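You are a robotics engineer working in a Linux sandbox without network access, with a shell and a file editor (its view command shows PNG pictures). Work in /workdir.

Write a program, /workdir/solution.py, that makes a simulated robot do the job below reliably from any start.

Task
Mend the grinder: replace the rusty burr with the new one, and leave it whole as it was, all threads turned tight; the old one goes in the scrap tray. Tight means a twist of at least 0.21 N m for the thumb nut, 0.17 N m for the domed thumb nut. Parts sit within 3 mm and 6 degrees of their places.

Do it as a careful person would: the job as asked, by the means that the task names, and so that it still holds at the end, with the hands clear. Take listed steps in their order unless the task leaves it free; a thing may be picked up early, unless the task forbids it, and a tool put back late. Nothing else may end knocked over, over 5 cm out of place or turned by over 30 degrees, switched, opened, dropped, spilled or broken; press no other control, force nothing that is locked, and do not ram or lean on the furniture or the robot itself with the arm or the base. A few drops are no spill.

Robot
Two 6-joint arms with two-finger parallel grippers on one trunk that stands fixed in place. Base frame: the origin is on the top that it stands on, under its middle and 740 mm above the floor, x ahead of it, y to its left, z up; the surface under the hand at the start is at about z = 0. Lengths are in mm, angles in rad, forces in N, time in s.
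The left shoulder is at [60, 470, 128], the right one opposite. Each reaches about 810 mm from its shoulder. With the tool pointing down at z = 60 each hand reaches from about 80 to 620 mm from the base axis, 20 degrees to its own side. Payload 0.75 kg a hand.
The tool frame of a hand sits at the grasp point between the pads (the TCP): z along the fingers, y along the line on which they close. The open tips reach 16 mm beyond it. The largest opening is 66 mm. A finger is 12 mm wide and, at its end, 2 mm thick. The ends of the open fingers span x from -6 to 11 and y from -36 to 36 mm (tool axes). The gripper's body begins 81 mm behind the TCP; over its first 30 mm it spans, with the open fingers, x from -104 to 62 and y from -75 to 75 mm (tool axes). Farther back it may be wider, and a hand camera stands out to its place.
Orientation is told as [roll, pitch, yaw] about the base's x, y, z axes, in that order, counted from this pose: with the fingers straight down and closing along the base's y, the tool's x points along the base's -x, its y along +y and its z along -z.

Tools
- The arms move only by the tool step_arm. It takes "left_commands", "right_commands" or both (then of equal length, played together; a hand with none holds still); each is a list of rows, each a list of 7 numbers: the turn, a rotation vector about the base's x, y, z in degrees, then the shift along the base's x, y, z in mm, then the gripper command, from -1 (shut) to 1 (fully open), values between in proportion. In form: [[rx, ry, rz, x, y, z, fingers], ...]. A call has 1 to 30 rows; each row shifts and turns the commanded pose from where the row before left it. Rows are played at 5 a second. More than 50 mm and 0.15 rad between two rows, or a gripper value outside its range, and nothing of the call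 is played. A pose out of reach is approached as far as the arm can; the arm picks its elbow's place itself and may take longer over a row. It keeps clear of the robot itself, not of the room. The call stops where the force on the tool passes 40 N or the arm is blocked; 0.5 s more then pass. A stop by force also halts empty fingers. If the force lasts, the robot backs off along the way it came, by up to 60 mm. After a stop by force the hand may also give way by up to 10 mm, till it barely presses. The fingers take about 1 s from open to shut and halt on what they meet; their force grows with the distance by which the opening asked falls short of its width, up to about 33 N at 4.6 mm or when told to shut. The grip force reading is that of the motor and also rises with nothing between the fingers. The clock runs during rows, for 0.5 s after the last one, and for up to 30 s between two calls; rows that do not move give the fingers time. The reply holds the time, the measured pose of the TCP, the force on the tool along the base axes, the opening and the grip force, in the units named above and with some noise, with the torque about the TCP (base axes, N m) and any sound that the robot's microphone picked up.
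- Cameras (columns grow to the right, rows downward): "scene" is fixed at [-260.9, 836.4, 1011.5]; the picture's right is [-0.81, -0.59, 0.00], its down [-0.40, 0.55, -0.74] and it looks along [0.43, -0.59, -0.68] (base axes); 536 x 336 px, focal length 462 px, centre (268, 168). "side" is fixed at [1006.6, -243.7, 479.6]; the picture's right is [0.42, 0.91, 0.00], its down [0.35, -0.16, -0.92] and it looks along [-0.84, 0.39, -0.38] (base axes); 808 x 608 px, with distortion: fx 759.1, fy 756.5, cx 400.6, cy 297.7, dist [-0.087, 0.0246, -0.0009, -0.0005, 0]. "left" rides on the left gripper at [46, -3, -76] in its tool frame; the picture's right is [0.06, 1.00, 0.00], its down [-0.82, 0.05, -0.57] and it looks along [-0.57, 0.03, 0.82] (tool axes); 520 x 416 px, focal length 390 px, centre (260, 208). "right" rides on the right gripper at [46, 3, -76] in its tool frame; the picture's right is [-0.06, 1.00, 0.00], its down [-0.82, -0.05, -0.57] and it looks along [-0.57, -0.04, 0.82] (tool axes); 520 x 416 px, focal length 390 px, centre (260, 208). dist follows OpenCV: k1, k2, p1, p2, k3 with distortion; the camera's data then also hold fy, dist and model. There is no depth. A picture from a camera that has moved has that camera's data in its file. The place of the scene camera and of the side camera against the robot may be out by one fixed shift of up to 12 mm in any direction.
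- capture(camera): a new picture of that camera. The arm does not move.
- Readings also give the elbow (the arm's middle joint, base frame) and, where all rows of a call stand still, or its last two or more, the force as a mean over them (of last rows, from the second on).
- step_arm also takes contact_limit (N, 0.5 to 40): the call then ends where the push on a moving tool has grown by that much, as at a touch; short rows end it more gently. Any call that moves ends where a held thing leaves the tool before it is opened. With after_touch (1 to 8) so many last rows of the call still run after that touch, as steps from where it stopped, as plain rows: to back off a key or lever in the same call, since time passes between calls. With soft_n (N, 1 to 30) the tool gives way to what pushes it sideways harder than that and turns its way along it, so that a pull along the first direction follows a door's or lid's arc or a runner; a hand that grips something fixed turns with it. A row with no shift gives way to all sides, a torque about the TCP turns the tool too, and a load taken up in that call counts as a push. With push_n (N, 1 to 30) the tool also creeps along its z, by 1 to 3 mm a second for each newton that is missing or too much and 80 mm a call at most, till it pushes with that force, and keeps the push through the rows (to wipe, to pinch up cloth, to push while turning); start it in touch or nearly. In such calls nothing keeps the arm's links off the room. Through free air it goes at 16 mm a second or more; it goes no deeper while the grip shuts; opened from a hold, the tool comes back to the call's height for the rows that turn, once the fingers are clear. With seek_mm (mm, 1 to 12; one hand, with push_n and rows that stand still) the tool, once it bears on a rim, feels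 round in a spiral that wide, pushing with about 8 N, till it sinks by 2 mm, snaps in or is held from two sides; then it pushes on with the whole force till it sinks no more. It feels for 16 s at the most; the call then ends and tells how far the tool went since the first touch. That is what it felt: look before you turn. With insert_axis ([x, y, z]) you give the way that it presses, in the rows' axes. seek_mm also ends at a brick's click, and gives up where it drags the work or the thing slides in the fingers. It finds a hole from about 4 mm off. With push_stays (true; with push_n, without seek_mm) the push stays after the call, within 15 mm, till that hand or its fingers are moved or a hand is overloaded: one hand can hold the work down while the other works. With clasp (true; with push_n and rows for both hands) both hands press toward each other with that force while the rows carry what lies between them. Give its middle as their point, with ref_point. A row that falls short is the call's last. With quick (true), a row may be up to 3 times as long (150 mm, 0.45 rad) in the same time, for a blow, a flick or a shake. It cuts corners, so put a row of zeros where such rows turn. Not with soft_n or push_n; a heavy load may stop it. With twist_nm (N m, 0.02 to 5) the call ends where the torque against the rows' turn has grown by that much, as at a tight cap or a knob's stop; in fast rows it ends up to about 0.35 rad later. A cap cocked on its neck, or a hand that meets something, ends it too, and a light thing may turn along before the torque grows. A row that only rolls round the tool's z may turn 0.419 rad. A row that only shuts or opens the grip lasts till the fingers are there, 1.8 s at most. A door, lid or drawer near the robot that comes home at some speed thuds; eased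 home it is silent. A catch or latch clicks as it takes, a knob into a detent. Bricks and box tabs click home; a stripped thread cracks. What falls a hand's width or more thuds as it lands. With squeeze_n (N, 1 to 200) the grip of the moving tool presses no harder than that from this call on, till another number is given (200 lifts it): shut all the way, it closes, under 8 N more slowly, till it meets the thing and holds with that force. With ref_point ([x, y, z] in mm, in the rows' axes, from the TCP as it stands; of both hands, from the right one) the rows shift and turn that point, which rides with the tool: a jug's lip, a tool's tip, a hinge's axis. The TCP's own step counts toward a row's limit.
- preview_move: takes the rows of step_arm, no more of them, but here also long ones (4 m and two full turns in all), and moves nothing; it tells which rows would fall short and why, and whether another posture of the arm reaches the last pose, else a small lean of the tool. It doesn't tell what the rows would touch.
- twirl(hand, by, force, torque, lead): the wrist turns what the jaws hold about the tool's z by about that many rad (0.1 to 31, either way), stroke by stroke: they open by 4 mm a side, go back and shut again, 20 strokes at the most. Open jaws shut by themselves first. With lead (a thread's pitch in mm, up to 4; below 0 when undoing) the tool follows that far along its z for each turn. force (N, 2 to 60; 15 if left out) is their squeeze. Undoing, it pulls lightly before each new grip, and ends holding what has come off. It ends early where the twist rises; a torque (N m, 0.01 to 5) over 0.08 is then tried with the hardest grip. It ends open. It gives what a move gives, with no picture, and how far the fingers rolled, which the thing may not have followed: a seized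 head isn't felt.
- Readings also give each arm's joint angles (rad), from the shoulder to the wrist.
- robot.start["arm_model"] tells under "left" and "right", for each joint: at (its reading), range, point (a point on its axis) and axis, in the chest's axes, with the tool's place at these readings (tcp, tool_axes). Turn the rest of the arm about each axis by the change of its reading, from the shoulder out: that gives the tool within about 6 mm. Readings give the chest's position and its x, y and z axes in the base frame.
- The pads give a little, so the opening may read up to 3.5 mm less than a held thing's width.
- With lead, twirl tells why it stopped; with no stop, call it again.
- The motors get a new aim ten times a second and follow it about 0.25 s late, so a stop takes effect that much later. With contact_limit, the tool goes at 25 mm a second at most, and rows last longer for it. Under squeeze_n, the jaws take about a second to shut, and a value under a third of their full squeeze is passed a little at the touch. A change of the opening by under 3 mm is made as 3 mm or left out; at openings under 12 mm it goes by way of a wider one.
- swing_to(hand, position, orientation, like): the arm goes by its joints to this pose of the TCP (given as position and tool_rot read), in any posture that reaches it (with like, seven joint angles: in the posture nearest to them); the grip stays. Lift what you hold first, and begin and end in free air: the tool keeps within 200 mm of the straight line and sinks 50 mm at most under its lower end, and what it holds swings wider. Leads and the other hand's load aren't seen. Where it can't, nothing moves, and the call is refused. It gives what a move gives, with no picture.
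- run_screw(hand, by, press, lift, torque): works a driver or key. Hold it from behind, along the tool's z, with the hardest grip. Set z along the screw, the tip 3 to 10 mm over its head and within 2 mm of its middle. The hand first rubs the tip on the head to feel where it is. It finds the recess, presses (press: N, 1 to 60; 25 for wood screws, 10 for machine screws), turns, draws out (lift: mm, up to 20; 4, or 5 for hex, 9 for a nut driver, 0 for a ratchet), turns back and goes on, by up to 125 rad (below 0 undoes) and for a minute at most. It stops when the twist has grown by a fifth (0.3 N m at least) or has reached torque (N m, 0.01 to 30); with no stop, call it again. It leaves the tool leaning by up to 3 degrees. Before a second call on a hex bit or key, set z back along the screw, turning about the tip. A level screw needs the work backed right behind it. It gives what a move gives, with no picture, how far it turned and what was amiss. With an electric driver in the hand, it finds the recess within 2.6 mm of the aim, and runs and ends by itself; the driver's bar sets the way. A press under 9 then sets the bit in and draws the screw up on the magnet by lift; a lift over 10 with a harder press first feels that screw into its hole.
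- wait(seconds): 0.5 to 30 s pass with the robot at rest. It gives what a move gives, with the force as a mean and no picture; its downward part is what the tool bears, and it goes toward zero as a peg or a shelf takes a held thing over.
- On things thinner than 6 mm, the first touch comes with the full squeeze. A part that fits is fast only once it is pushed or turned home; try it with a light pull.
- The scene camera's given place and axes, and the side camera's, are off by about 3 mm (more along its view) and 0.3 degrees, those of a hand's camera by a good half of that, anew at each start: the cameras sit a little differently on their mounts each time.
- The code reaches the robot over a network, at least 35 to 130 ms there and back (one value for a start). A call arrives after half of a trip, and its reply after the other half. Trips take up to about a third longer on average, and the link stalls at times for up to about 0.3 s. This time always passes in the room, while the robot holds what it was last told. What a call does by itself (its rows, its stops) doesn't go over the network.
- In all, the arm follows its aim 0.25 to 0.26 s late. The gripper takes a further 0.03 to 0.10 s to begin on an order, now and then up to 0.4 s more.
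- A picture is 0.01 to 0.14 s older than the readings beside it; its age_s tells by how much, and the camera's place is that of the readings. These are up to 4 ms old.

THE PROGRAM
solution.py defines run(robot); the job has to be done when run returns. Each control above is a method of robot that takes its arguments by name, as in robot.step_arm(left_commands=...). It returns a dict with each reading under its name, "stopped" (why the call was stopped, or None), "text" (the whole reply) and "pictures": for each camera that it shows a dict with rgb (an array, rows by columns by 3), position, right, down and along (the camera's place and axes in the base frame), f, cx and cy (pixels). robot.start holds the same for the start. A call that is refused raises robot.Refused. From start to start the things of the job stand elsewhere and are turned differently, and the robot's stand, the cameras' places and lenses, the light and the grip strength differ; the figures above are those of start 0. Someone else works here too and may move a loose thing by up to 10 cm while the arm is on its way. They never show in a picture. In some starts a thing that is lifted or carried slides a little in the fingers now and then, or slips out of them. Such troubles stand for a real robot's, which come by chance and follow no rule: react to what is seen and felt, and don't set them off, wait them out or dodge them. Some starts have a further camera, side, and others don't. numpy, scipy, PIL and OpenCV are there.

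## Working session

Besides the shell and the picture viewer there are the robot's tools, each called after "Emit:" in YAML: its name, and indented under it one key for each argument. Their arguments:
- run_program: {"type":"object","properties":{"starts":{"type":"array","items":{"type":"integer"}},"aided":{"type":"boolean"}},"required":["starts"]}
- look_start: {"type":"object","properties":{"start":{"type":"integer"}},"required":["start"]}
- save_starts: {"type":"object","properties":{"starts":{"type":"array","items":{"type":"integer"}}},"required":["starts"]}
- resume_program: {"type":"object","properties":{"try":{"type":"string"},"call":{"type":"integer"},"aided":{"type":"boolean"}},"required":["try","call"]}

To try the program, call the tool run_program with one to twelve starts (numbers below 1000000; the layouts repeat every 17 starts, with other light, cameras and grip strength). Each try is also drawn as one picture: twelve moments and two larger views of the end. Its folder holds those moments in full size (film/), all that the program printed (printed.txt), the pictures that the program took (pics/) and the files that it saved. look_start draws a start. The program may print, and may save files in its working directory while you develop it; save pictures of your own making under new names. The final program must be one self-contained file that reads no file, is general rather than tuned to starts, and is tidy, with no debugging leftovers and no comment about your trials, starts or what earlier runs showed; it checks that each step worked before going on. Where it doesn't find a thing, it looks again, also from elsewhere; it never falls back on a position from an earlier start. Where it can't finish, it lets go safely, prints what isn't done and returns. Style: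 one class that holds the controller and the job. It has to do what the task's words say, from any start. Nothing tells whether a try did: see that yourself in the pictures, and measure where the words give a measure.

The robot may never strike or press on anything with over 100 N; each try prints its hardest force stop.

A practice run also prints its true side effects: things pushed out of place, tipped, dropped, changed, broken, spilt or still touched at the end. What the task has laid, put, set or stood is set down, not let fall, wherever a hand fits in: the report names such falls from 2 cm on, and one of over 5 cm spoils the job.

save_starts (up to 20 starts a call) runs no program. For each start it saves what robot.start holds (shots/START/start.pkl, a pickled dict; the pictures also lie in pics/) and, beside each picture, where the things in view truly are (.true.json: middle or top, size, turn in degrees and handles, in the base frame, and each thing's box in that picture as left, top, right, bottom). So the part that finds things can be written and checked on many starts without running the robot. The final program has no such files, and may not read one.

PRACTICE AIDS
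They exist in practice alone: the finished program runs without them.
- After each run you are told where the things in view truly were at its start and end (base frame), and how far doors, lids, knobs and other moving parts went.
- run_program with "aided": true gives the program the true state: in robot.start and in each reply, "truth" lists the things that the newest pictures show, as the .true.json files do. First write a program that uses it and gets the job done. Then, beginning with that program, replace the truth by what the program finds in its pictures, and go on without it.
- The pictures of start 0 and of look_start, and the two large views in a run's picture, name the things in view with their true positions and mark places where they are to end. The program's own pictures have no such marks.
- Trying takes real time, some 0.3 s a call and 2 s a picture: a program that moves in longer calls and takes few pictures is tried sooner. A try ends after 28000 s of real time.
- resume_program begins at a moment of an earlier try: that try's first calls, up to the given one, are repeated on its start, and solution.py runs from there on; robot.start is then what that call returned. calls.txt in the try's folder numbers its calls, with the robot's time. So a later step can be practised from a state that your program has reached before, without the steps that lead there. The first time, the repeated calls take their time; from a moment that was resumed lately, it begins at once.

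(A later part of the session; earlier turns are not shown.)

Emit:
run_program:
  starts: [0,1,2,3,4,5,10,15,6,9,11,13]
  aided: true

```text
start 0: the program ran to its end; ended at 1798 s after 898 calls; force stops 0; side effects: sumac nut is still touched; picture: runs/018_start0/film.png
truly, at the start (base frame, mm): spice grinder body middle [303.0, -10.0, 92.0], turned -91.0 degrees; new burr middle [251.0, 347.0, 25.0], turned -138.0 degrees; grinding ring middle [303.0, -10.0, 100.0], turned -91.0 degrees; grinder hopper middle [303.0, -10.0, 130.0], turned -91.0 degrees; grinder crank middle [268.0, -10.0, 172.0], turned -91.0 degrees; thumb nut middle [304.0, 54.0, 122.0], turned -91.0 degrees; thumb nut middle [302.0, -74.0, 122.0], turned -91.0 degrees; domed thumb nut middle [303.0, -10.0, 176.0], turned -89.0 degrees; rusty burr middle [303.0, -10.0, 103.0], turned -91.0 degrees; sumac scrap top [336.0, -187.0, 16.0], turned -89.0 degrees; scrap tray middle [336.0, -187.0, 22.0], turned -89.0 degrees; red t-shirt middle [361.0, 608.0, 38.0], its own corners (two of the hem, then the upper outer ends) [[361.0, 534.0, 1.0], [347.0, 607.0, 1.0], [454.0, 661.0, 1.0], [276.0, 558.0, 1.0]], the middle of its top edge [370.0, 687.0, 7.0], 19% lying open; grey work board middle [331.0, 63.0, 10.0], turned -89.0 degrees
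truly, at the end (base frame, mm): spice grinder body middle [304.0, -12.0, 92.0], turned -91.0 degrees; new burr middle [304.0, -11.0, 103.0], turned -168.0 degrees; grinding ring middle [304.0, -11.0, 100.0], turned 0.0 degrees; grinder hopper middle [303.0, -12.0, 130.0], turned -91.0 degrees; grinder crank middle [429.0, -199.0, 30.0], turned 0.0 degrees; thumb nut middle [304.0, 53.0, 139.0], turned -125.0 degrees; thumb nut middle [249.0, -269.0, 21.0], turned -160.0 degrees; domed thumb nut middle [248.0, -209.0, 23.0], turned 160.0 degrees; rusty burr middle [339.0, -186.0, 29.0], turned -121.0 degrees; sumac scrap top [336.0, -188.0, 16.0], turned -89.0 degrees; grey work board middle [331.0, 62.0, 10.0], turned -89.0 degrees; scrap tray middle [336.0, -188.0, 22.0], turned -89.0 degrees; leaflet middle [605.0, 95.0, 133.0], turned -90.0 degrees
Setback (put on the ring): stopped in row 11 (right hand): the held thing left the tool; the commanded pose is now the measured one
Setback (put on the hopper): the hopper sits badly in the fingers
Setback (put on the first nut): stopped in row 7 (left hand): the held thing left the tool; the commanded pose is now the measured one
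Setback (put on the first nut): the first nut has shifted in the fingers
Setback (put on the first nut): the first nut has shifted in the fingers
Setback (put on the first nut): the first nut doesn't catch its thread
HALT setbacks
END steps 11 clock 1798 calls 898 pics 299 wall 2920 cpu 113

start 1: the program ran to its end; ended at 1586 s after 832 calls; force stops 0; side effects: none; picture: runs/018_start1/film.png
truly, at the start (base frame, mm): spice grinder body middle [397.0, 36.0, 92.0], turned -82.0 degrees; new burr middle [211.0, 161.0, 25.0], turned 47.0 degrees; grinding ring middle [397.0, 36.0, 100.0], turned -82.0 degrees; grinder hopper middle [397.0, 36.0, 130.0], turned -82.0 degrees; grinder crank middle [362.0, 31.0, 172.0], turned -82.0 degrees; thumb nut middle [389.0, 99.0, 122.0], turned -82.0 degrees; thumb nut middle [405.0, -28.0, 122.0], turned -82.0 degrees; domed thumb nut middle [397.0, 36.0, 176.0], turned -82.0 degrees; rusty burr middle [397.0, 36.0, 103.0], turned -82.0 degrees; sumac scrap top [335.0, -170.0, 16.0], turned -90.0 degrees; scrap tray middle [335.0, -170.0, 22.0], turned -90.0 degrees; grey work board middle [335.0, 80.0, 10.0], turned -90.0 degrees; leaflet middle [605.0, 95.0, 133.0], turned -90.0 degrees
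truly, at the end (base frame, mm): spice grinder body middle [393.0, 32.0, 92.0], turned -85.0 degrees; new burr middle [393.0, 32.0, 103.0], turned 52.0 degrees; grinding ring middle [392.0, 32.0, 100.0], turned -55.0 degrees; grinder hopper middle [393.0, 32.0, 130.0], turned -85.0 degrees; grinder crank middle [250.0, 3.0, 30.0], turned -151.0 degrees; thumb nut middle [387.0, 96.0, 122.0], turned -64.0 degrees; thumb nut middle [500.0, -54.0, 15.0], turned -28.0 degrees; domed thumb nut middle [285.0, 187.0, 23.0], turned -18.0 degrees; rusty burr middle [335.0, -166.0, 29.0], turned -89.0 degrees; sumac scrap top [335.0, -170.0, 16.0], turned -90.0 degrees; grey work board middle [335.0, 80.0, 10.0], turned -90.0 degrees; leaflet middle [606.0, 95.0, 133.0], turned -90.0 degrees; scrap tray middle [335.0, -170.0, 22.0], turned -90.0 degrees
Setback (take off the second nut): the second nut isn't where it was
Setback (put on the second nut): no grip brings the second nut to its place
Setback (put on the second nut): no grip brings the second nut to its place
Setback (put on the second nut): no grip brings the second nut to its place
Setback (put on the second nut): no grip brings the second nut to its place
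Setback (put on the second nut): no grip brings the second nut to its place
HALT setbacks
END steps 12 clock 1586 calls 832 pics 240 wall 2521 cpu 93

start 2: the program ran to its end; ended at 1792 s after 947 calls; force stops 0; side effects: none; picture: runs/018_start2/film.png
truly, at the start (base frame, mm): spice grinder body middle [343.0, 104.0, 92.0], turned -133.0 degrees; new burr middle [280.0, 281.0, 25.0], turned -171.0 degrees; grinding ring middle [343.0, 104.0, 100.0], turned -133.0 degrees; grinder hopper middle [343.0, 104.0, 130.0], turned -133.0 degrees; grinder crank middle [317.0, 128.0, 172.0], turned -133.0 degrees; thumb nut middle [387.0, 151.0, 122.0], turned -133.0 degrees; thumb nut middle [299.0, 57.0, 122.0], turned -133.0 degrees; domed thumb nut middle [343.0, 104.0, 176.0], turned -133.0 degrees; rusty burr middle [343.0, 104.0, 103.0], turned -133.0 degrees; sumac scrap top [313.0, -191.0, 16.0], turned -92.0 degrees; grey work board middle [321.0, 59.0, 10.0], turned -92.0 degrees; leaflet middle [605.0, 45.0, 133.0], turned -90.0 degrees; scrap tray middle [313.0, -191.0, 22.0], turned -92.0 degrees
truly, at the end (base frame, mm): spice grinder body middle [339.0, 109.0, 92.0], turned -132.0 degrees; new burr middle [339.0, 109.0, 103.0], turned -125.0 degrees; grinding ring middle [340.0, 109.0, 100.0], turned 179.0 degrees; grinder hopper middle [339.0, 110.0, 130.0], turned -132.0 degrees; grinder crank middle [314.0, 133.0, 172.0], turned -134.0 degrees; thumb nut middle [382.0, 157.0, 122.0], turned 70.0 degrees; thumb nut middle [297.0, 61.0, 122.0], turned -152.0 degrees; domed thumb nut middle [339.0, 109.0, 176.0], turned -66.0 degrees; rusty burr middle [313.0, -181.0, 29.0], turned -168.0 degrees; sumac scrap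 top [312.0, -191.0, 16.0], turned -92.0 degrees; red t-shirt middle [360.0, 558.0, 38.0], its own corners (two of the hem, then the upper outer ends) [[361.0, 484.0, 1.0], [347.0, 557.0, 1.0], [454.0, 611.0, 1.0], [276.0, 508.0, 1.0]], the middle of its top edge [370.0, 637.0, 7.0], 19% lying open; scrap tray middle [312.0, -191.0, 22.0], turned -92.0 degrees
Setback (put on the new burr): stopped in row 8 (left hand): the held thing left the tool; the commanded pose is now the measured one
Setback (put on the new burr): stopped in row 8 (left hand): the held thing left the tool; the commanded pose is now the measured one
The grinder is mended.
END steps 18 clock 1792 calls 947 pics 299 wall 3019 cpu 113

start 3: the program ran to its end; ended at 720 s after 345 calls; force stops 0; side effects: sumac hopper is still touched; sumac nut is still touched; picture: runs/018_start3/film.png
truly, at the start (base frame, mm): spice grinder body middle [366.0, 74.0, 92.0], turned -75.0 degrees; new burr middle [275.0, 225.0, 25.0], turned -144.0 degrees; grinding ring middle [366.0, 74.0, 100.0], turned -75.0 degrees; grinder hopper middle [366.0, 74.0, 130.0], turned -75.0 degrees; grinder crank middle [332.0, 65.0, 172.0], turned -75.0 degrees; thumb nut middle [350.0, 136.0, 122.0], turned -75.0 degrees; thumb nut middle [383.0, 12.0, 122.0], turned -75.0 degrees; domed thumb nut middle [366.0, 74.0, 176.0], turned -75.0 degrees; rusty burr middle [366.0, 74.0, 103.0], turned -75.0 degrees; sumac scrap top [314.0, -201.0, 16.0], turned -91.0 degrees; scrap tray middle [314.0, -201.0, 22.0], turned -91.0 degrees; grey work board middle [317.0, 49.0, 10.0], turned -91.0 degrees; leaflet middle [607.0, 90.0, 133.0], turned -90.0 degrees
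truly, at the end (base frame, mm): spice grinder body middle [362.0, 38.0, 92.0], turned -48.0 degrees; new burr middle [275.0, 225.0, 25.0], turned -144.0 degrees; grinding ring middle [362.0, 38.0, 100.0], turned -48.0 degrees; grinder hopper middle [362.0, 37.0, 130.0], turned -48.0 degrees; grinder crank middle [208.0, 72.0, 30.0], turned -149.0 degrees; thumb nut middle [319.0, 85.0, 122.0], turned -48.0 degrees; thumb nut middle [405.0, -10.0, 128.0], turned 42.0 degrees; domed thumb nut middle [244.0, -21.0, 23.0], turned 83.0 degrees; rusty burr middle [362.0, 38.0, 103.0], turned -48.0 degrees; sumac scrap top [314.0, -201.0, 16.0], turned -91.0 degrees; grey work board middle [317.0, 49.0, 10.0], turned -91.0 degrees; leaflet middle [607.0, 90.0, 133.0], turned -90.0 degrees; scrap tray middle [314.0, -201.0, 22.0], turned -91.0 degrees
Setback (take off the second nut): the fingers have missed the second nut
Setback (take off the second nut): stopped in row 8 (left hand): the held thing left the tool; the commanded pose is now the measured one
Setback (take off the second nut): stopped in row 7 (left hand): the held thing left the tool; the commanded pose is now the measured one
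Setback (take off the second nut): the second nut has been moved
Setback (take off the second nut): stopped in row 7 (left hand): the held thing left the tool; the commanded pose is now the measured one
Setback (take off the second nut): stopped in row 6 (left hand): the arm was blocked (hand on something outside); the commanded pose is now the measured one
HALT setbacks
END steps 3 clock 720 calls 345 pics 93 wall 1035 cpu 49

start 4: the program ran to its end; ended at 1950 s after 960 calls; force stops 0; side effects: none; picture: runs/018_start4/film.png
truly, at the start (base frame, mm): spice grinder body middle [366.0, 54.0, 92.0], turned -76.0 degrees; new burr middle [250.0, 315.0, 25.0], turned 59.0 degrees; grinding ring middle [366.0, 54.0, 100.0], turned -76.0 degrees; grinder hopper middle [366.0, 54.0, 130.0], turned -76.0 degrees; grinder crank middle [331.0, 45.0, 172.0], turned -76.0 degrees; thumb nut middle [350.0, 116.0, 122.0], turned -76.0 degrees; thumb nut middle [381.0, -9.0, 122.0], turned -76.0 degrees; domed thumb nut middle [366.0, 54.0, 176.0], turned -76.0 degrees; rusty burr middle [366.0, 54.0, 103.0], turned -76.0 degrees; sumac scrap top [319.0, -177.0, 16.0], turned -91.0 degrees; scrap tray middle [319.0, -177.0, 22.0], turned -91.0 degrees; grey work board middle [322.0, 73.0, 10.0], turned -91.0 degrees; leaflet middle [605.0, 95.0, 133.0], turned -90.0 degrees
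truly, at the end (base frame, mm): spice grinder body middle [357.0, 51.0, 92.0], turned -77.0 degrees; new burr middle [357.0, 51.0, 103.0], turned 65.0 degrees; grinding ring middle [357.0, 50.0, 100.0], turned -5.0 degrees; grinder hopper middle [357.0, 50.0, 130.0], turned -78.0 degrees; grinder crank middle [323.0, 46.0, 172.0], turned -82.0 degrees; thumb nut middle [344.0, 113.0, 122.0], turned -130.0 degrees; thumb nut middle [371.0, -12.0, 122.0], turned -175.0 degrees; domed thumb nut middle [357.0, 51.0, 176.0], turned -51.0 degrees; rusty burr middle [321.0, -180.0, 29.0], turned -90.0 degrees; sumac scrap top [318.0, -177.0, 16.0], turned -91.0 degrees; red t-shirt middle [361.0, 608.0, 38.0], its own corners (two of the hem, then the upper outer ends) [[361.0, 534.0, 1.0], [347.0, 607.0, 1.0], [454.0, 661.0, 1.0], [276.0, 558.0, 1.0]], the middle of its top edge [370.0, 687.0, 7.0], 19% lying open; scrap tray middle [318.0, -177.0, 22.0], turned -91.0 degrees
Setback (put the rusty burr in the tray): the rusty burr isn't where it was
The grinder is mended.
END steps 18 clock 1950 calls 960 pics 291 wall 3287 cpu 105

start 5: the program ran to its end; ended at 1749 s after 925 calls; force stops 0; side effects: none; picture: runs/018_start5/film.png
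truly, at the start (base frame, mm): spice grinder body middle [340.0, 92.0, 92.0], turned -95.0 degrees; new burr middle [167.0, 252.0, 19.0], turned -166.0 degrees; grinding ring middle [340.0, 92.0, 100.0], turned -95.0 degrees; grinder hopper middle [340.0, 92.0, 130.0], turned -95.0 degrees; grinder crank middle [305.0, 95.0, 172.0], turned -95.0 degrees; thumb nut middle [345.0, 156.0, 122.0], turned -95.0 degrees; thumb nut middle [335.0, 28.0, 122.0], turned -95.0 degrees; domed thumb nut middle [340.0, 92.0, 176.0], turned -93.0 degrees; rusty burr middle [340.0, 92.0, 103.0], turned -95.0 degrees; sumac scrap top [335.0, -220.0, 16.0], turned -90.0 degrees; grey work board middle [335.0, 30.0, 10.0], turned -90.0 degrees; scrap tray middle [335.0, -220.0, 22.0], turned -90.0 degrees; leaflet middle [605.0, 45.0, 133.0], turned -90.0 degrees
truly, at the end (base frame, mm): spice grinder body middle [329.0, 94.0, 92.0], turned -96.0 degrees; new burr middle [329.0, 94.0, 103.0], turned 144.0 degrees; grinding ring middle [329.0, 93.0, 100.0], turned -127.0 degrees; grinder hopper middle [328.0, 94.0, 130.0], turned -96.0 degrees; grinder crank middle [294.0, 100.0, 172.0], turned -100.0 degrees; thumb nut middle [336.0, 157.0, 122.0], turned -72.0 degrees; thumb nut middle [322.0, 30.0, 122.0], turned 102.0 degrees; domed thumb nut middle [329.0, 94.0, 176.0], turned -28.0 degrees; rusty burr middle [339.0, -221.0, 29.0], turned -91.0 degrees; sumac scrap top [335.0, -220.0, 16.0], turned -90.0 degrees; red t-shirt middle [361.0, 558.0, 38.0], its own corners (two of the hem, then the upper outer ends) [[361.0, 484.0, 1.0], [347.0, 557.0, 1.0], [454.0, 611.0, 1.0], [276.0, 508.0, 1.0]], the middle of its top edge [370.0, 637.0, 7.0], 19% lying open; scrap tray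 middle [335.0, -220.0, 22.0], turned -90.0 degrees
Setback (put on the new burr): the new burr has been moved
Setback (put on the ring): the ring isn't where it was
The grinder is mended.
END steps 18 clock 1749 calls 925 pics 274 wall 2939 cpu 88

start 10: the program ran to its end; ended at 1735 s after 913 calls; force stops 0; side effects: none; picture: runs/018_start10/film.png
truly, at the start (base frame, mm): spice grinder body middle [322.0, -34.0, 92.0], turned -88.0 degrees; new burr middle [163.0, 209.0, 25.0], turned -18.0 degrees; grinding ring middle [322.0, -34.0, 100.0], turned -88.0 degrees; grinder hopper middle [322.0, -34.0, 130.0], turned -88.0 degrees; grinder crank middle [287.0, -35.0, 172.0], turned -88.0 degrees; thumb nut middle [320.0, 30.0, 122.0], turned -88.0 degrees; thumb nut middle [324.0, -98.0, 122.0], turned -88.0 degrees; domed thumb nut middle [322.0, -34.0, 176.0], turned -88.0 degrees; rusty burr middle [322.0, -34.0, 103.0], turned -88.0 degrees; sumac scrap top [324.0, -264.0, 16.0], turned -88.0 degrees; scrap tray middle [324.0, -264.0, 22.0], turned -88.0 degrees; grey work board middle [316.0, -14.0, 10.0], turned -88.0 degrees; leaflet middle [605.0, -5.0, 133.0], turned -90.0 degrees
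truly, at the end (base frame, mm): spice grinder body middle [316.0, -45.0, 92.0], turned -90.0 degrees; new burr middle [316.0, -45.0, 103.0], turned 8.0 degrees; grinding ring middle [316.0, -44.0, 100.0], turned -120.0 degrees; grinder hopper middle [316.0, -45.0, 130.0], turned -90.0 degrees; grinder crank middle [281.0, -44.0, 172.0], turned -93.0 degrees; thumb nut middle [317.0, 19.0, 122.0], turned -64.0 degrees; thumb nut middle [316.0, -109.0, 122.0], turned -89.0 degrees; domed thumb nut middle [316.0, -45.0, 176.0], turned 2.0 degrees; rusty burr middle [328.0, -264.0, 29.0], turned -120.0 degrees; sumac scrap top [324.0, -265.0, 16.0], turned -88.0 degrees; red t-shirt middle [360.0, 508.0, 38.0], its own corners (two of the hem, then the upper outer ends) [[361.0, 434.0, 1.0], [347.0, 507.0, 1.0], [454.0, 561.0, 1.0], [276.0, 458.0, 1.0]], the middle of its top edge [370.0, 587.0, 7.0], 19% lying open; scrap tray middle [324.0, -265.0, 22.0], turned -88.0 degrees
The grinder is mended.
END steps 18 clock 1734 calls 913 pics 289 wall 3109 cpu 98

start 15: the program ran to its end; ended at 1488 s after 777 calls; force stops 0; side effects: sumac burr is still touched; picture: runs/018_start15/film.png
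truly, at the start (base frame, mm): spice grinder body middle [334.0, -35.0, 92.0], turned -68.0 degrees; new burr middle [208.0, 155.0, 25.0], turned 53.0 degrees; grinding ring middle [334.0, -35.0, 100.0], turned -68.0 degrees; grinder hopper middle [334.0, -35.0, 130.0], turned -68.0 degrees; grinder crank middle [301.0, -48.0, 172.0], turned -68.0 degrees; thumb nut middle [310.0, 25.0, 122.0], turned -68.0 degrees; thumb nut middle [357.0, -94.0, 122.0], turned -68.0 degrees; domed thumb nut middle [334.0, -35.0, 176.0], turned -68.0 degrees; rusty burr middle [334.0, -35.0, 103.0], turned -68.0 degrees; sumac scrap top [328.0, -235.0, 16.0], turned -88.0 degrees; scrap tray middle [328.0, -235.0, 22.0], turned -88.0 degrees; grey work board middle [320.0, 14.0, 10.0], turned -88.0 degrees; leaflet middle [605.0, -5.0, 133.0], turned -90.0 degrees
truly, at the end (base frame, mm): spice grinder body middle [340.0, -41.0, 92.0], turned -70.0 degrees; new burr middle [333.0, -41.0, 197.0], turned 43.0 degrees; grinding ring middle [208.0, 76.0, 22.0], turned -119.0 degrees; grinder hopper middle [434.0, -221.0, 32.0], turned -88.0 degrees; grinder crank middle [239.0, -271.0, 30.0], turned 3.0 degrees; thumb nut middle [366.0, 142.0, 21.0], turned -56.0 degrees; thumb nut middle [215.0, -120.0, 21.0], turned -111.0 degrees; domed thumb nut middle [217.0, -182.0, 23.0], turned -174.0 degrees; rusty burr middle [332.0, -239.0, 29.0], turned -88.0 degrees; sumac scrap top [329.0, -237.0, 16.0], turned -88.0 degrees; grey work board middle [321.0, 13.0, 10.0], turned -88.0 degrees; scrap tray middle [329.0, -237.0, 22.0], turned -88.0 degrees; leaflet middle [605.0, -5.0, 133.0], turned -90.0 degrees
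Setback (put on the new burr): the new burr has shifted in the fingers
Setback (put on the new burr): the new burr has shifted in the fingers
Setback (put on the new burr): the new burr has shifted in the fingers
Setback (put on the new burr): the grinder has been moved
Setback (put on the new burr): the new burr has shifted in the fingers
Setback (put on the new burr): the grinder has been moved
HALT setbacks
END steps 8 clock 1488 calls 777 pics 268 wall 2464 cpu 104

start 6: the program ran to its end; ended at 2704 s after 1358 calls; force stops 2, the hardest at 59 N; side effects: sumac crank is still touched; sumac burr was dropped, not set down; sumac crank was dropped, not set down; sumac crown was dropped, not set down; sumac nut was dropped, not set down; picture: runs/018_start6/film.png
truly, at the start (base frame, mm): spice grinder body middle [347.0, 145.0, 92.0], turned -139.0 degrees; new burr middle [180.0, 318.0, 25.0], turned -104.0 degrees; grinding ring middle [347.0, 145.0, 100.0], turned -139.0 degrees; grinder hopper middle [347.0, 145.0, 130.0], turned -139.0 degrees; grinder crank middle [324.0, 171.0, 172.0], turned -139.0 degrees; thumb nut middle [395.0, 187.0, 122.0], turned -139.0 degrees; thumb nut middle [298.0, 103.0, 122.0], turned -139.0 degrees; domed thumb nut middle [347.0, 145.0, 176.0], turned -139.0 degrees; rusty burr middle [347.0, 145.0, 103.0], turned -139.0 degrees; sumac scrap top [316.0, -155.0, 16.0], turned -91.0 degrees; scrap tray middle [316.0, -155.0, 22.0], turned -91.0 degrees; grey work board middle [321.0, 95.0, 10.0], turned -91.0 degrees; leaflet middle [605.0, 95.0, 133.0], turned -90.0 degrees; red t-shirt middle [361.0, 608.0, 38.0], its own corners (two of the hem, then the upper outer ends) [[361.0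, 534.0, 1.0], [347.0, 607.0, 1.0], [454.0, 661.0, 1.0], [276.0, 558.0, 1.0]], the middle of its top edge [370.0, 687.0, 7.0], 19% lying open
truly, at the end (base frame, mm): spice grinder body middle [347.0, 148.0, 92.0], turned -137.0 degrees; new burr middle [347.0, 148.0, 103.0], turned -167.0 degrees; grinding ring middle [347.0, 149.0, 100.0], turned -123.0 degrees; grinder hopper middle [347.0, 147.0, 130.0], turned -138.0 degrees; grinder crank middle [233.0, 218.0, 60.0], turned 29.0 degrees; thumb nut middle [394.0, 192.0, 122.0], turned -119.0 degrees; thumb nut middle [300.0, 105.0, 122.0], turned 25.0 degrees; domed thumb nut middle [369.0, 270.0, 23.0], turned 175.0 degrees; rusty burr middle [313.0, -158.0, 29.0], turned -165.0 degrees; sumac scrap top [316.0, -155.0, 16.0], turned -91.0 degrees; grey work board middle [321.0, 95.0, 10.0], turned -91.0 degrees; red t-shirt middle [361.0, 608.0, 38.0], its own corners (two of the hem, then the upper outer ends) [[361.0, 534.0, 1.0], [347.0, 607.0, 1.0], [454.0, 661.0, 1.0], [276.0, 558.0, 1.0]], the middle of its top edge [370.0, 687.0, 7.0], 19% lying open; scrap tray middle [316.0, -155.0, 22.0], turned -91.0 degrees; leaflet middle [605.0, 95.0, 133.0], turned -90.0 degrees
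Setback (take off the domed nut): dropped
Setback (take off the crank): dropped
Setback (take off the second nut): dropped
Setback (take off the ring): dropped
Setback (put the rusty burr in the tray): the rusty burr isn't where it was
Setback (put on the new burr): dropped
Setback (put on the hopper): dropped
Setback (put on the hopper): the hopper isn't where it was
Setback (put on the crank): stopped in row 5 (left hand): the force on the tool passed its limit at 49 N (the readings are from after the stop); the commanded pose is now the measured one
Setback (put on the crank): no grip brings the crank to its place
HALT time
END steps 13 clock 2703 calls 1358 pics 476 wall 3786 cpu 267

start 9: the program ran to its end; ended at 951 s after 495 calls; force stops 0; side effects: none; picture: runs/018_start9/film.png
truly, at the start (base frame, mm): spice grinder body middle [298.0, 31.0, 92.0], turned -51.0 degrees; new burr middle [196.0, 327.0, 25.0], turned 6.0 degrees; grinding ring middle [298.0, 31.0, 100.0], turned -51.0 degrees; grinder hopper middle [298.0, 31.0, 130.0], turned -51.0 degrees; grinder crank middle [271.0, 9.0, 172.0], turned -51.0 degrees; thumb nut middle [258.0, 81.0, 122.0], turned -51.0 degrees; thumb nut middle [339.0, -19.0, 122.0], turned -51.0 degrees; domed thumb nut middle [298.0, 31.0, 176.0], turned -50.0 degrees; rusty burr middle [298.0, 31.0, 103.0], turned -51.0 degrees; sumac scrap top [335.0, -170.0, 16.0], turned -90.0 degrees; scrap tray middle [335.0, -170.0, 22.0], turned -90.0 degrees; grey work board middle [335.0, 80.0, 10.0], turned -90.0 degrees; leaflet middle [607.0, 106.0, 133.0], turned -90.0 degrees
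truly, at the end (base frame, mm): spice grinder body middle [298.0, 31.0, 92.0], turned -51.0 degrees; new burr middle [242.0, 161.0, 28.0], turned -12.0 degrees; grinding ring middle [425.0, 206.0, 22.0], turned 30.0 degrees; grinder hopper middle [286.0, 209.0, 32.0], turned 29.0 degrees; grinder crank middle [250.0, -93.0, 24.0], turned 41.0 degrees; thumb nut middle [404.0, 126.0, 21.0], turned -88.0 degrees; thumb nut middle [223.0, -130.0, 21.0], turned -165.0 degrees; domed thumb nut middle [346.0, 165.0, 23.0], turned -145.0 degrees; rusty burr middle [338.0, -166.0, 29.0], turned -74.0 degrees; sumac scrap top [336.0, -170.0, 16.0], turned -90.0 degrees; red t-shirt middle [360.0, 608.0, 38.0], its own corners (two of the hem, then the upper outer ends) [[361.0, 534.0, 1.0], [347.0, 607.0, 1.0], [454.0, 661.0, 1.0], [276.0, 558.0, 1.0]], the middle of its top edge [370.0, 687.0, 7.0], 19% lying open; scrap tray middle [336.0, -170.0, 22.0], turned -90.0 degrees
Setback (take off the crank): dropped
Setback (put on the new burr): dropped
Setback (put on the new burr): no grip brings the new burr to its place
Setback (put on the new burr): no grip brings the new burr to its place
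Setback (put on the new burr): no grip brings the new burr to its place
Setback (put on the new burr): no grip brings the new burr to its place
Setback (put on the new burr): no grip brings the new burr to its place
Not done: put on the new burr; put on the ring; put on the hopper; put on the first nut; put on the second nut; put on the crank; put on the domed nut; check the work
END steps 11 clock 951 calls 495 pics 149 wall 1365 cpu 81

start 11: the program ran to its end; ended at 532 s after 258 calls; force stops 0; side effects: none; picture: runs/018_start11/film.png
truly, at the start (base frame, mm): spice grinder body middle [263.0, 46.0, 92.0], turned -94.0 degrees; new burr middle [182.0, 284.0, 25.0], turned -96.0 degrees; grinding ring middle [263.0, 46.0, 100.0], turned -94.0 degrees; grinder hopper middle [263.0, 46.0, 130.0], turned -94.0 degrees; grinder crank middle [228.0, 48.0, 172.0], turned -94.0 degrees; thumb nut middle [267.0, 110.0, 122.0], turned -94.0 degrees; thumb nut middle [259.0, -18.0, 122.0], turned -94.0 degrees; domed thumb nut middle [263.0, 46.0, 176.0], turned -93.0 degrees; rusty burr middle [263.0, 46.0, 103.0], turned -94.0 degrees; sumac scrap top [335.0, -170.0, 16.0], turned -90.0 degrees; scrap tray middle [335.0, -170.0, 22.0], turned -90.0 degrees; grey work board middle [335.0, 80.0, 10.0], turned -90.0 degrees; leaflet middle [605.0, 95.0, 133.0], turned -90.0 degrees
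truly, at the end (base frame, mm): spice grinder body middle [263.0, 46.0, 92.0], turned -94.0 degrees; new burr middle [182.0, 284.0, 25.0], turned -96.0 degrees; grinding ring middle [263.0, 46.0, 100.0], turned -94.0 degrees; grinder hopper middle [263.0, 46.0, 130.0], turned -94.0 degrees; grinder crank middle [390.0, 116.0, 30.0], turned -150.0 degrees; thumb nut middle [267.0, 110.0, 122.0], turned -94.0 degrees; thumb nut middle [423.0, -111.0, 21.0], turned -40.0 degrees; domed thumb nut middle [355.0, 53.0, 24.0], turned 99.0 degrees; rusty burr middle [263.0, 46.0, 103.0], turned -94.0 degrees; sumac scrap top [336.0, -172.0, 16.0], turned -92.0 degrees; red t-shirt middle [360.0, 608.0, 38.0], its own corners (two of the hem, then the upper outer ends) [[361.0, 534.0, 1.0], [347.0, 607.0, 1.0], [454.0, 661.0, 1.0], [276.0, 558.0, 1.0]], the middle of its top edge [370.0, 687.0, 7.0], 19% lying open; scrap tray middle [336.0, -172.0, 22.0], turned -92.0 degrees
Setback (take off the domed nut): dropped
Setback (take off the second nut): dropped
Setback (take off the second nut): no grip brings the second nut to its place
Setback (take off the second nut): no grip brings the second nut to its place
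Setback (take off the second nut): no grip brings the second nut to its place
Setback (take off the second nut): no grip brings the second nut to its place
Setback (take off the second nut): no grip brings the second nut to its place
Not done: take off the second nut; take off the first nut; take off the hopper; take off the ring; put the rusty burr in the tray; put on the new burr; put on the ring; put on the hopper; put on the first nut; put on the second nut; put on the crank; put on the domed nut; check the work
END steps 6 clock 532 calls 258 pics 77 wall 780 cpu 54

start 13: the program ran to its end; ended at 801 s after 413 calls; force stops 0; side effects: none; picture: runs/018_start13/film.png
truly, at the start (base frame, mm): spice grinder body middle [370.0, 167.0, 92.0], turned -99.0 degrees; new burr middle [218.0, 253.0, 25.0], turned 37.0 degrees; grinding ring middle [370.0, 167.0, 100.0], turned -99.0 degrees; grinder hopper middle [370.0, 167.0, 130.0], turned -99.0 degrees; grinder crank middle [335.0, 172.0, 172.0], turned -99.0 degrees; thumb nut middle [380.0, 230.0, 122.0], turned -99.0 degrees; thumb nut middle [360.0, 103.0, 122.0], turned -99.0 degrees; domed thumb nut middle [370.0, 167.0, 176.0], turned -99.0 degrees; rusty burr middle [370.0, 167.0, 103.0], turned -99.0 degrees; sumac scrap top [315.0, -250.0, 16.0], turned -92.0 degrees; grey work board middle [323.0, 0.0, 10.0], turned -92.0 degrees; scrap tray middle [315.0, -250.0, 22.0], turned -92.0 degrees; leaflet middle [605.0, 95.0, 133.0], turned -90.0 degrees
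truly, at the end (base frame, mm): spice grinder body middle [368.0, 166.0, 92.0], turned -100.0 degrees; new burr middle [218.0, 253.0, 25.0], turned 37.0 degrees; grinding ring middle [368.0, 166.0, 100.0], turned -100.0 degrees; grinder hopper middle [368.0, 166.0, 130.0], turned -100.0 degrees; grinder crank middle [350.0, 350.0, 30.0], turned -90.0 degrees; thumb nut middle [414.0, 198.0, 99.0], turned 167.0 degrees; thumb nut middle [219.0, 156.0, 21.0], turned 15.0 degrees; domed thumb nut middle [237.0, 72.0, 23.0], turned 103.0 degrees; rusty burr middle [368.0, 166.0, 103.0], turned -100.0 degrees; sumac scrap top [315.0, -250.0, 16.0], turned -92.0 degrees; red t-shirt middle [360.0, 608.0, 38.0], its own corners (two of the hem, then the upper outer ends) [[361.0, 534.0, 1.0], [347.0, 607.0, 1.0], [454.0, 661.0, 1.0], [276.0, 558.0, 1.0]], the middle of its top edge [370.0, 687.0, 7.0], 19% lying open; scrap tray middle [315.0, -250.0, 22.0], turned -92.0 degrees
truly, parts that move: white pastry box front wall turns from 90 (shut) to 0 (open) degrees: -0 at the start, -0 to -0 on the way, -0 at the end; white pastry box right front ear turns from 90 (shut) to 0 (open) degrees: -0 at the start, -0 to -0 on the way, -0 at the end; white pastry box left front ear turns from 90 (shut) to 0 (open) degrees: -0 at the start, -0 to -0 on the way, -0 at the end; white pastry box wall top turns from 90 (shut) to 0 (open) degrees: -0 at the start, -0 to -0 on the way, -0 at the end; white pastry box inner wall turns from 90 (shut) to 0 (open) degrees: 0 at the start, 0 to 0 on the way, 0 at the end
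Setback (take off the first nut): dropped
Setback (take off the first nut): no grip brings the first nut to its place
Setback (take off the first nut): no grip brings the first nut to its place
Setback (take off the first nut): no grip brings the first nut to its place
Setback (take off the first nut): no grip brings the first nut to its place
Setback (take off the first nut): no grip brings the first nut to its place
Not done: take off the first nut; take off the hopper; take off the ring; put the rusty burr in the tray; put on the new burr; put on the ring; put on the hopper; put on the first nut; put on the second nut; put on the crank; put on the domed nut; check the work
END steps 7 clock 801 calls 413 pics 121 wall 1250 cpu 68
```

```bash
cd /workdir && mkdir -p old/v5 && cp p*.py old/v5/ && ls && wc -l p*.py && cat build.sh && cat dev/driver_full.py
```

```text
__pycache__
build.sh
core.py
dev
e.sh
l.sh
m.sh
mont.py
old
p1_geom.py
p2_shapes.py
p3_models.py
p4_pics.py
p5_arm.py
p6_see.py
p7_find.py
p8_plan.py
p9_job.py
pics
runs
shots
solution.py
start0
v
  107 p1_geom.py
  146 p2_shapes.py
   86 p3_models.py
   86 p4_pics.py
  258 p5_arm.py
  241 p6_see.py
  207 p7_find.py
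  146 p8_plan.py
  474 p9_job.py
 1751 total
#!/bin/bash
cd /workdir; cat p[0-9]_*.py > core.py
import sys; sys.path.insert(0,'/workdir/dev')
from dbg import *
DROPS=(6,9,11,13)
class Dropper(Dev):
    dropped=-1; chance=0.6
    def play(s,hand,poses=(),opening=None,rest=0,**k):
        name=s.held(hand)
        if name and s.dropped<s.done and len(poses)>13 and np.linalg.norm(poses[-1][:3,3]-s.arms[hand].aim[:3,3])>80:
            s.dropped=s.done
            if s.rng.random()<s.chance:
                Dev.play(s,hand,poses[:s.rng.integers(1,len(poses)-7)])
                s.log('DROP %s at %s'%(name,f1(s.middle(name))))
                Dev.play(s,hand,opening=min(PARTS[name].shape.width+6,66),rest=1); Dev.play(s,hand,opening=0,rest=2)
                s.log('!! SETBACK dropped'); e=Setback('dropped'); e.told=1; raise e
        return Dev.play(s,hand,poses,opening,rest,**k)
def run(robot):
    n=int(os.getcwd().split('start')[-1])
    Dev.limit=2700; Dev.most_setbacks=5
    if n in DROPS:
        Dev.most_setbacks=30; Dropper.rng=np.random.default_rng(n); Dropper(robot).go()
    else: Dev(robot).go()
```

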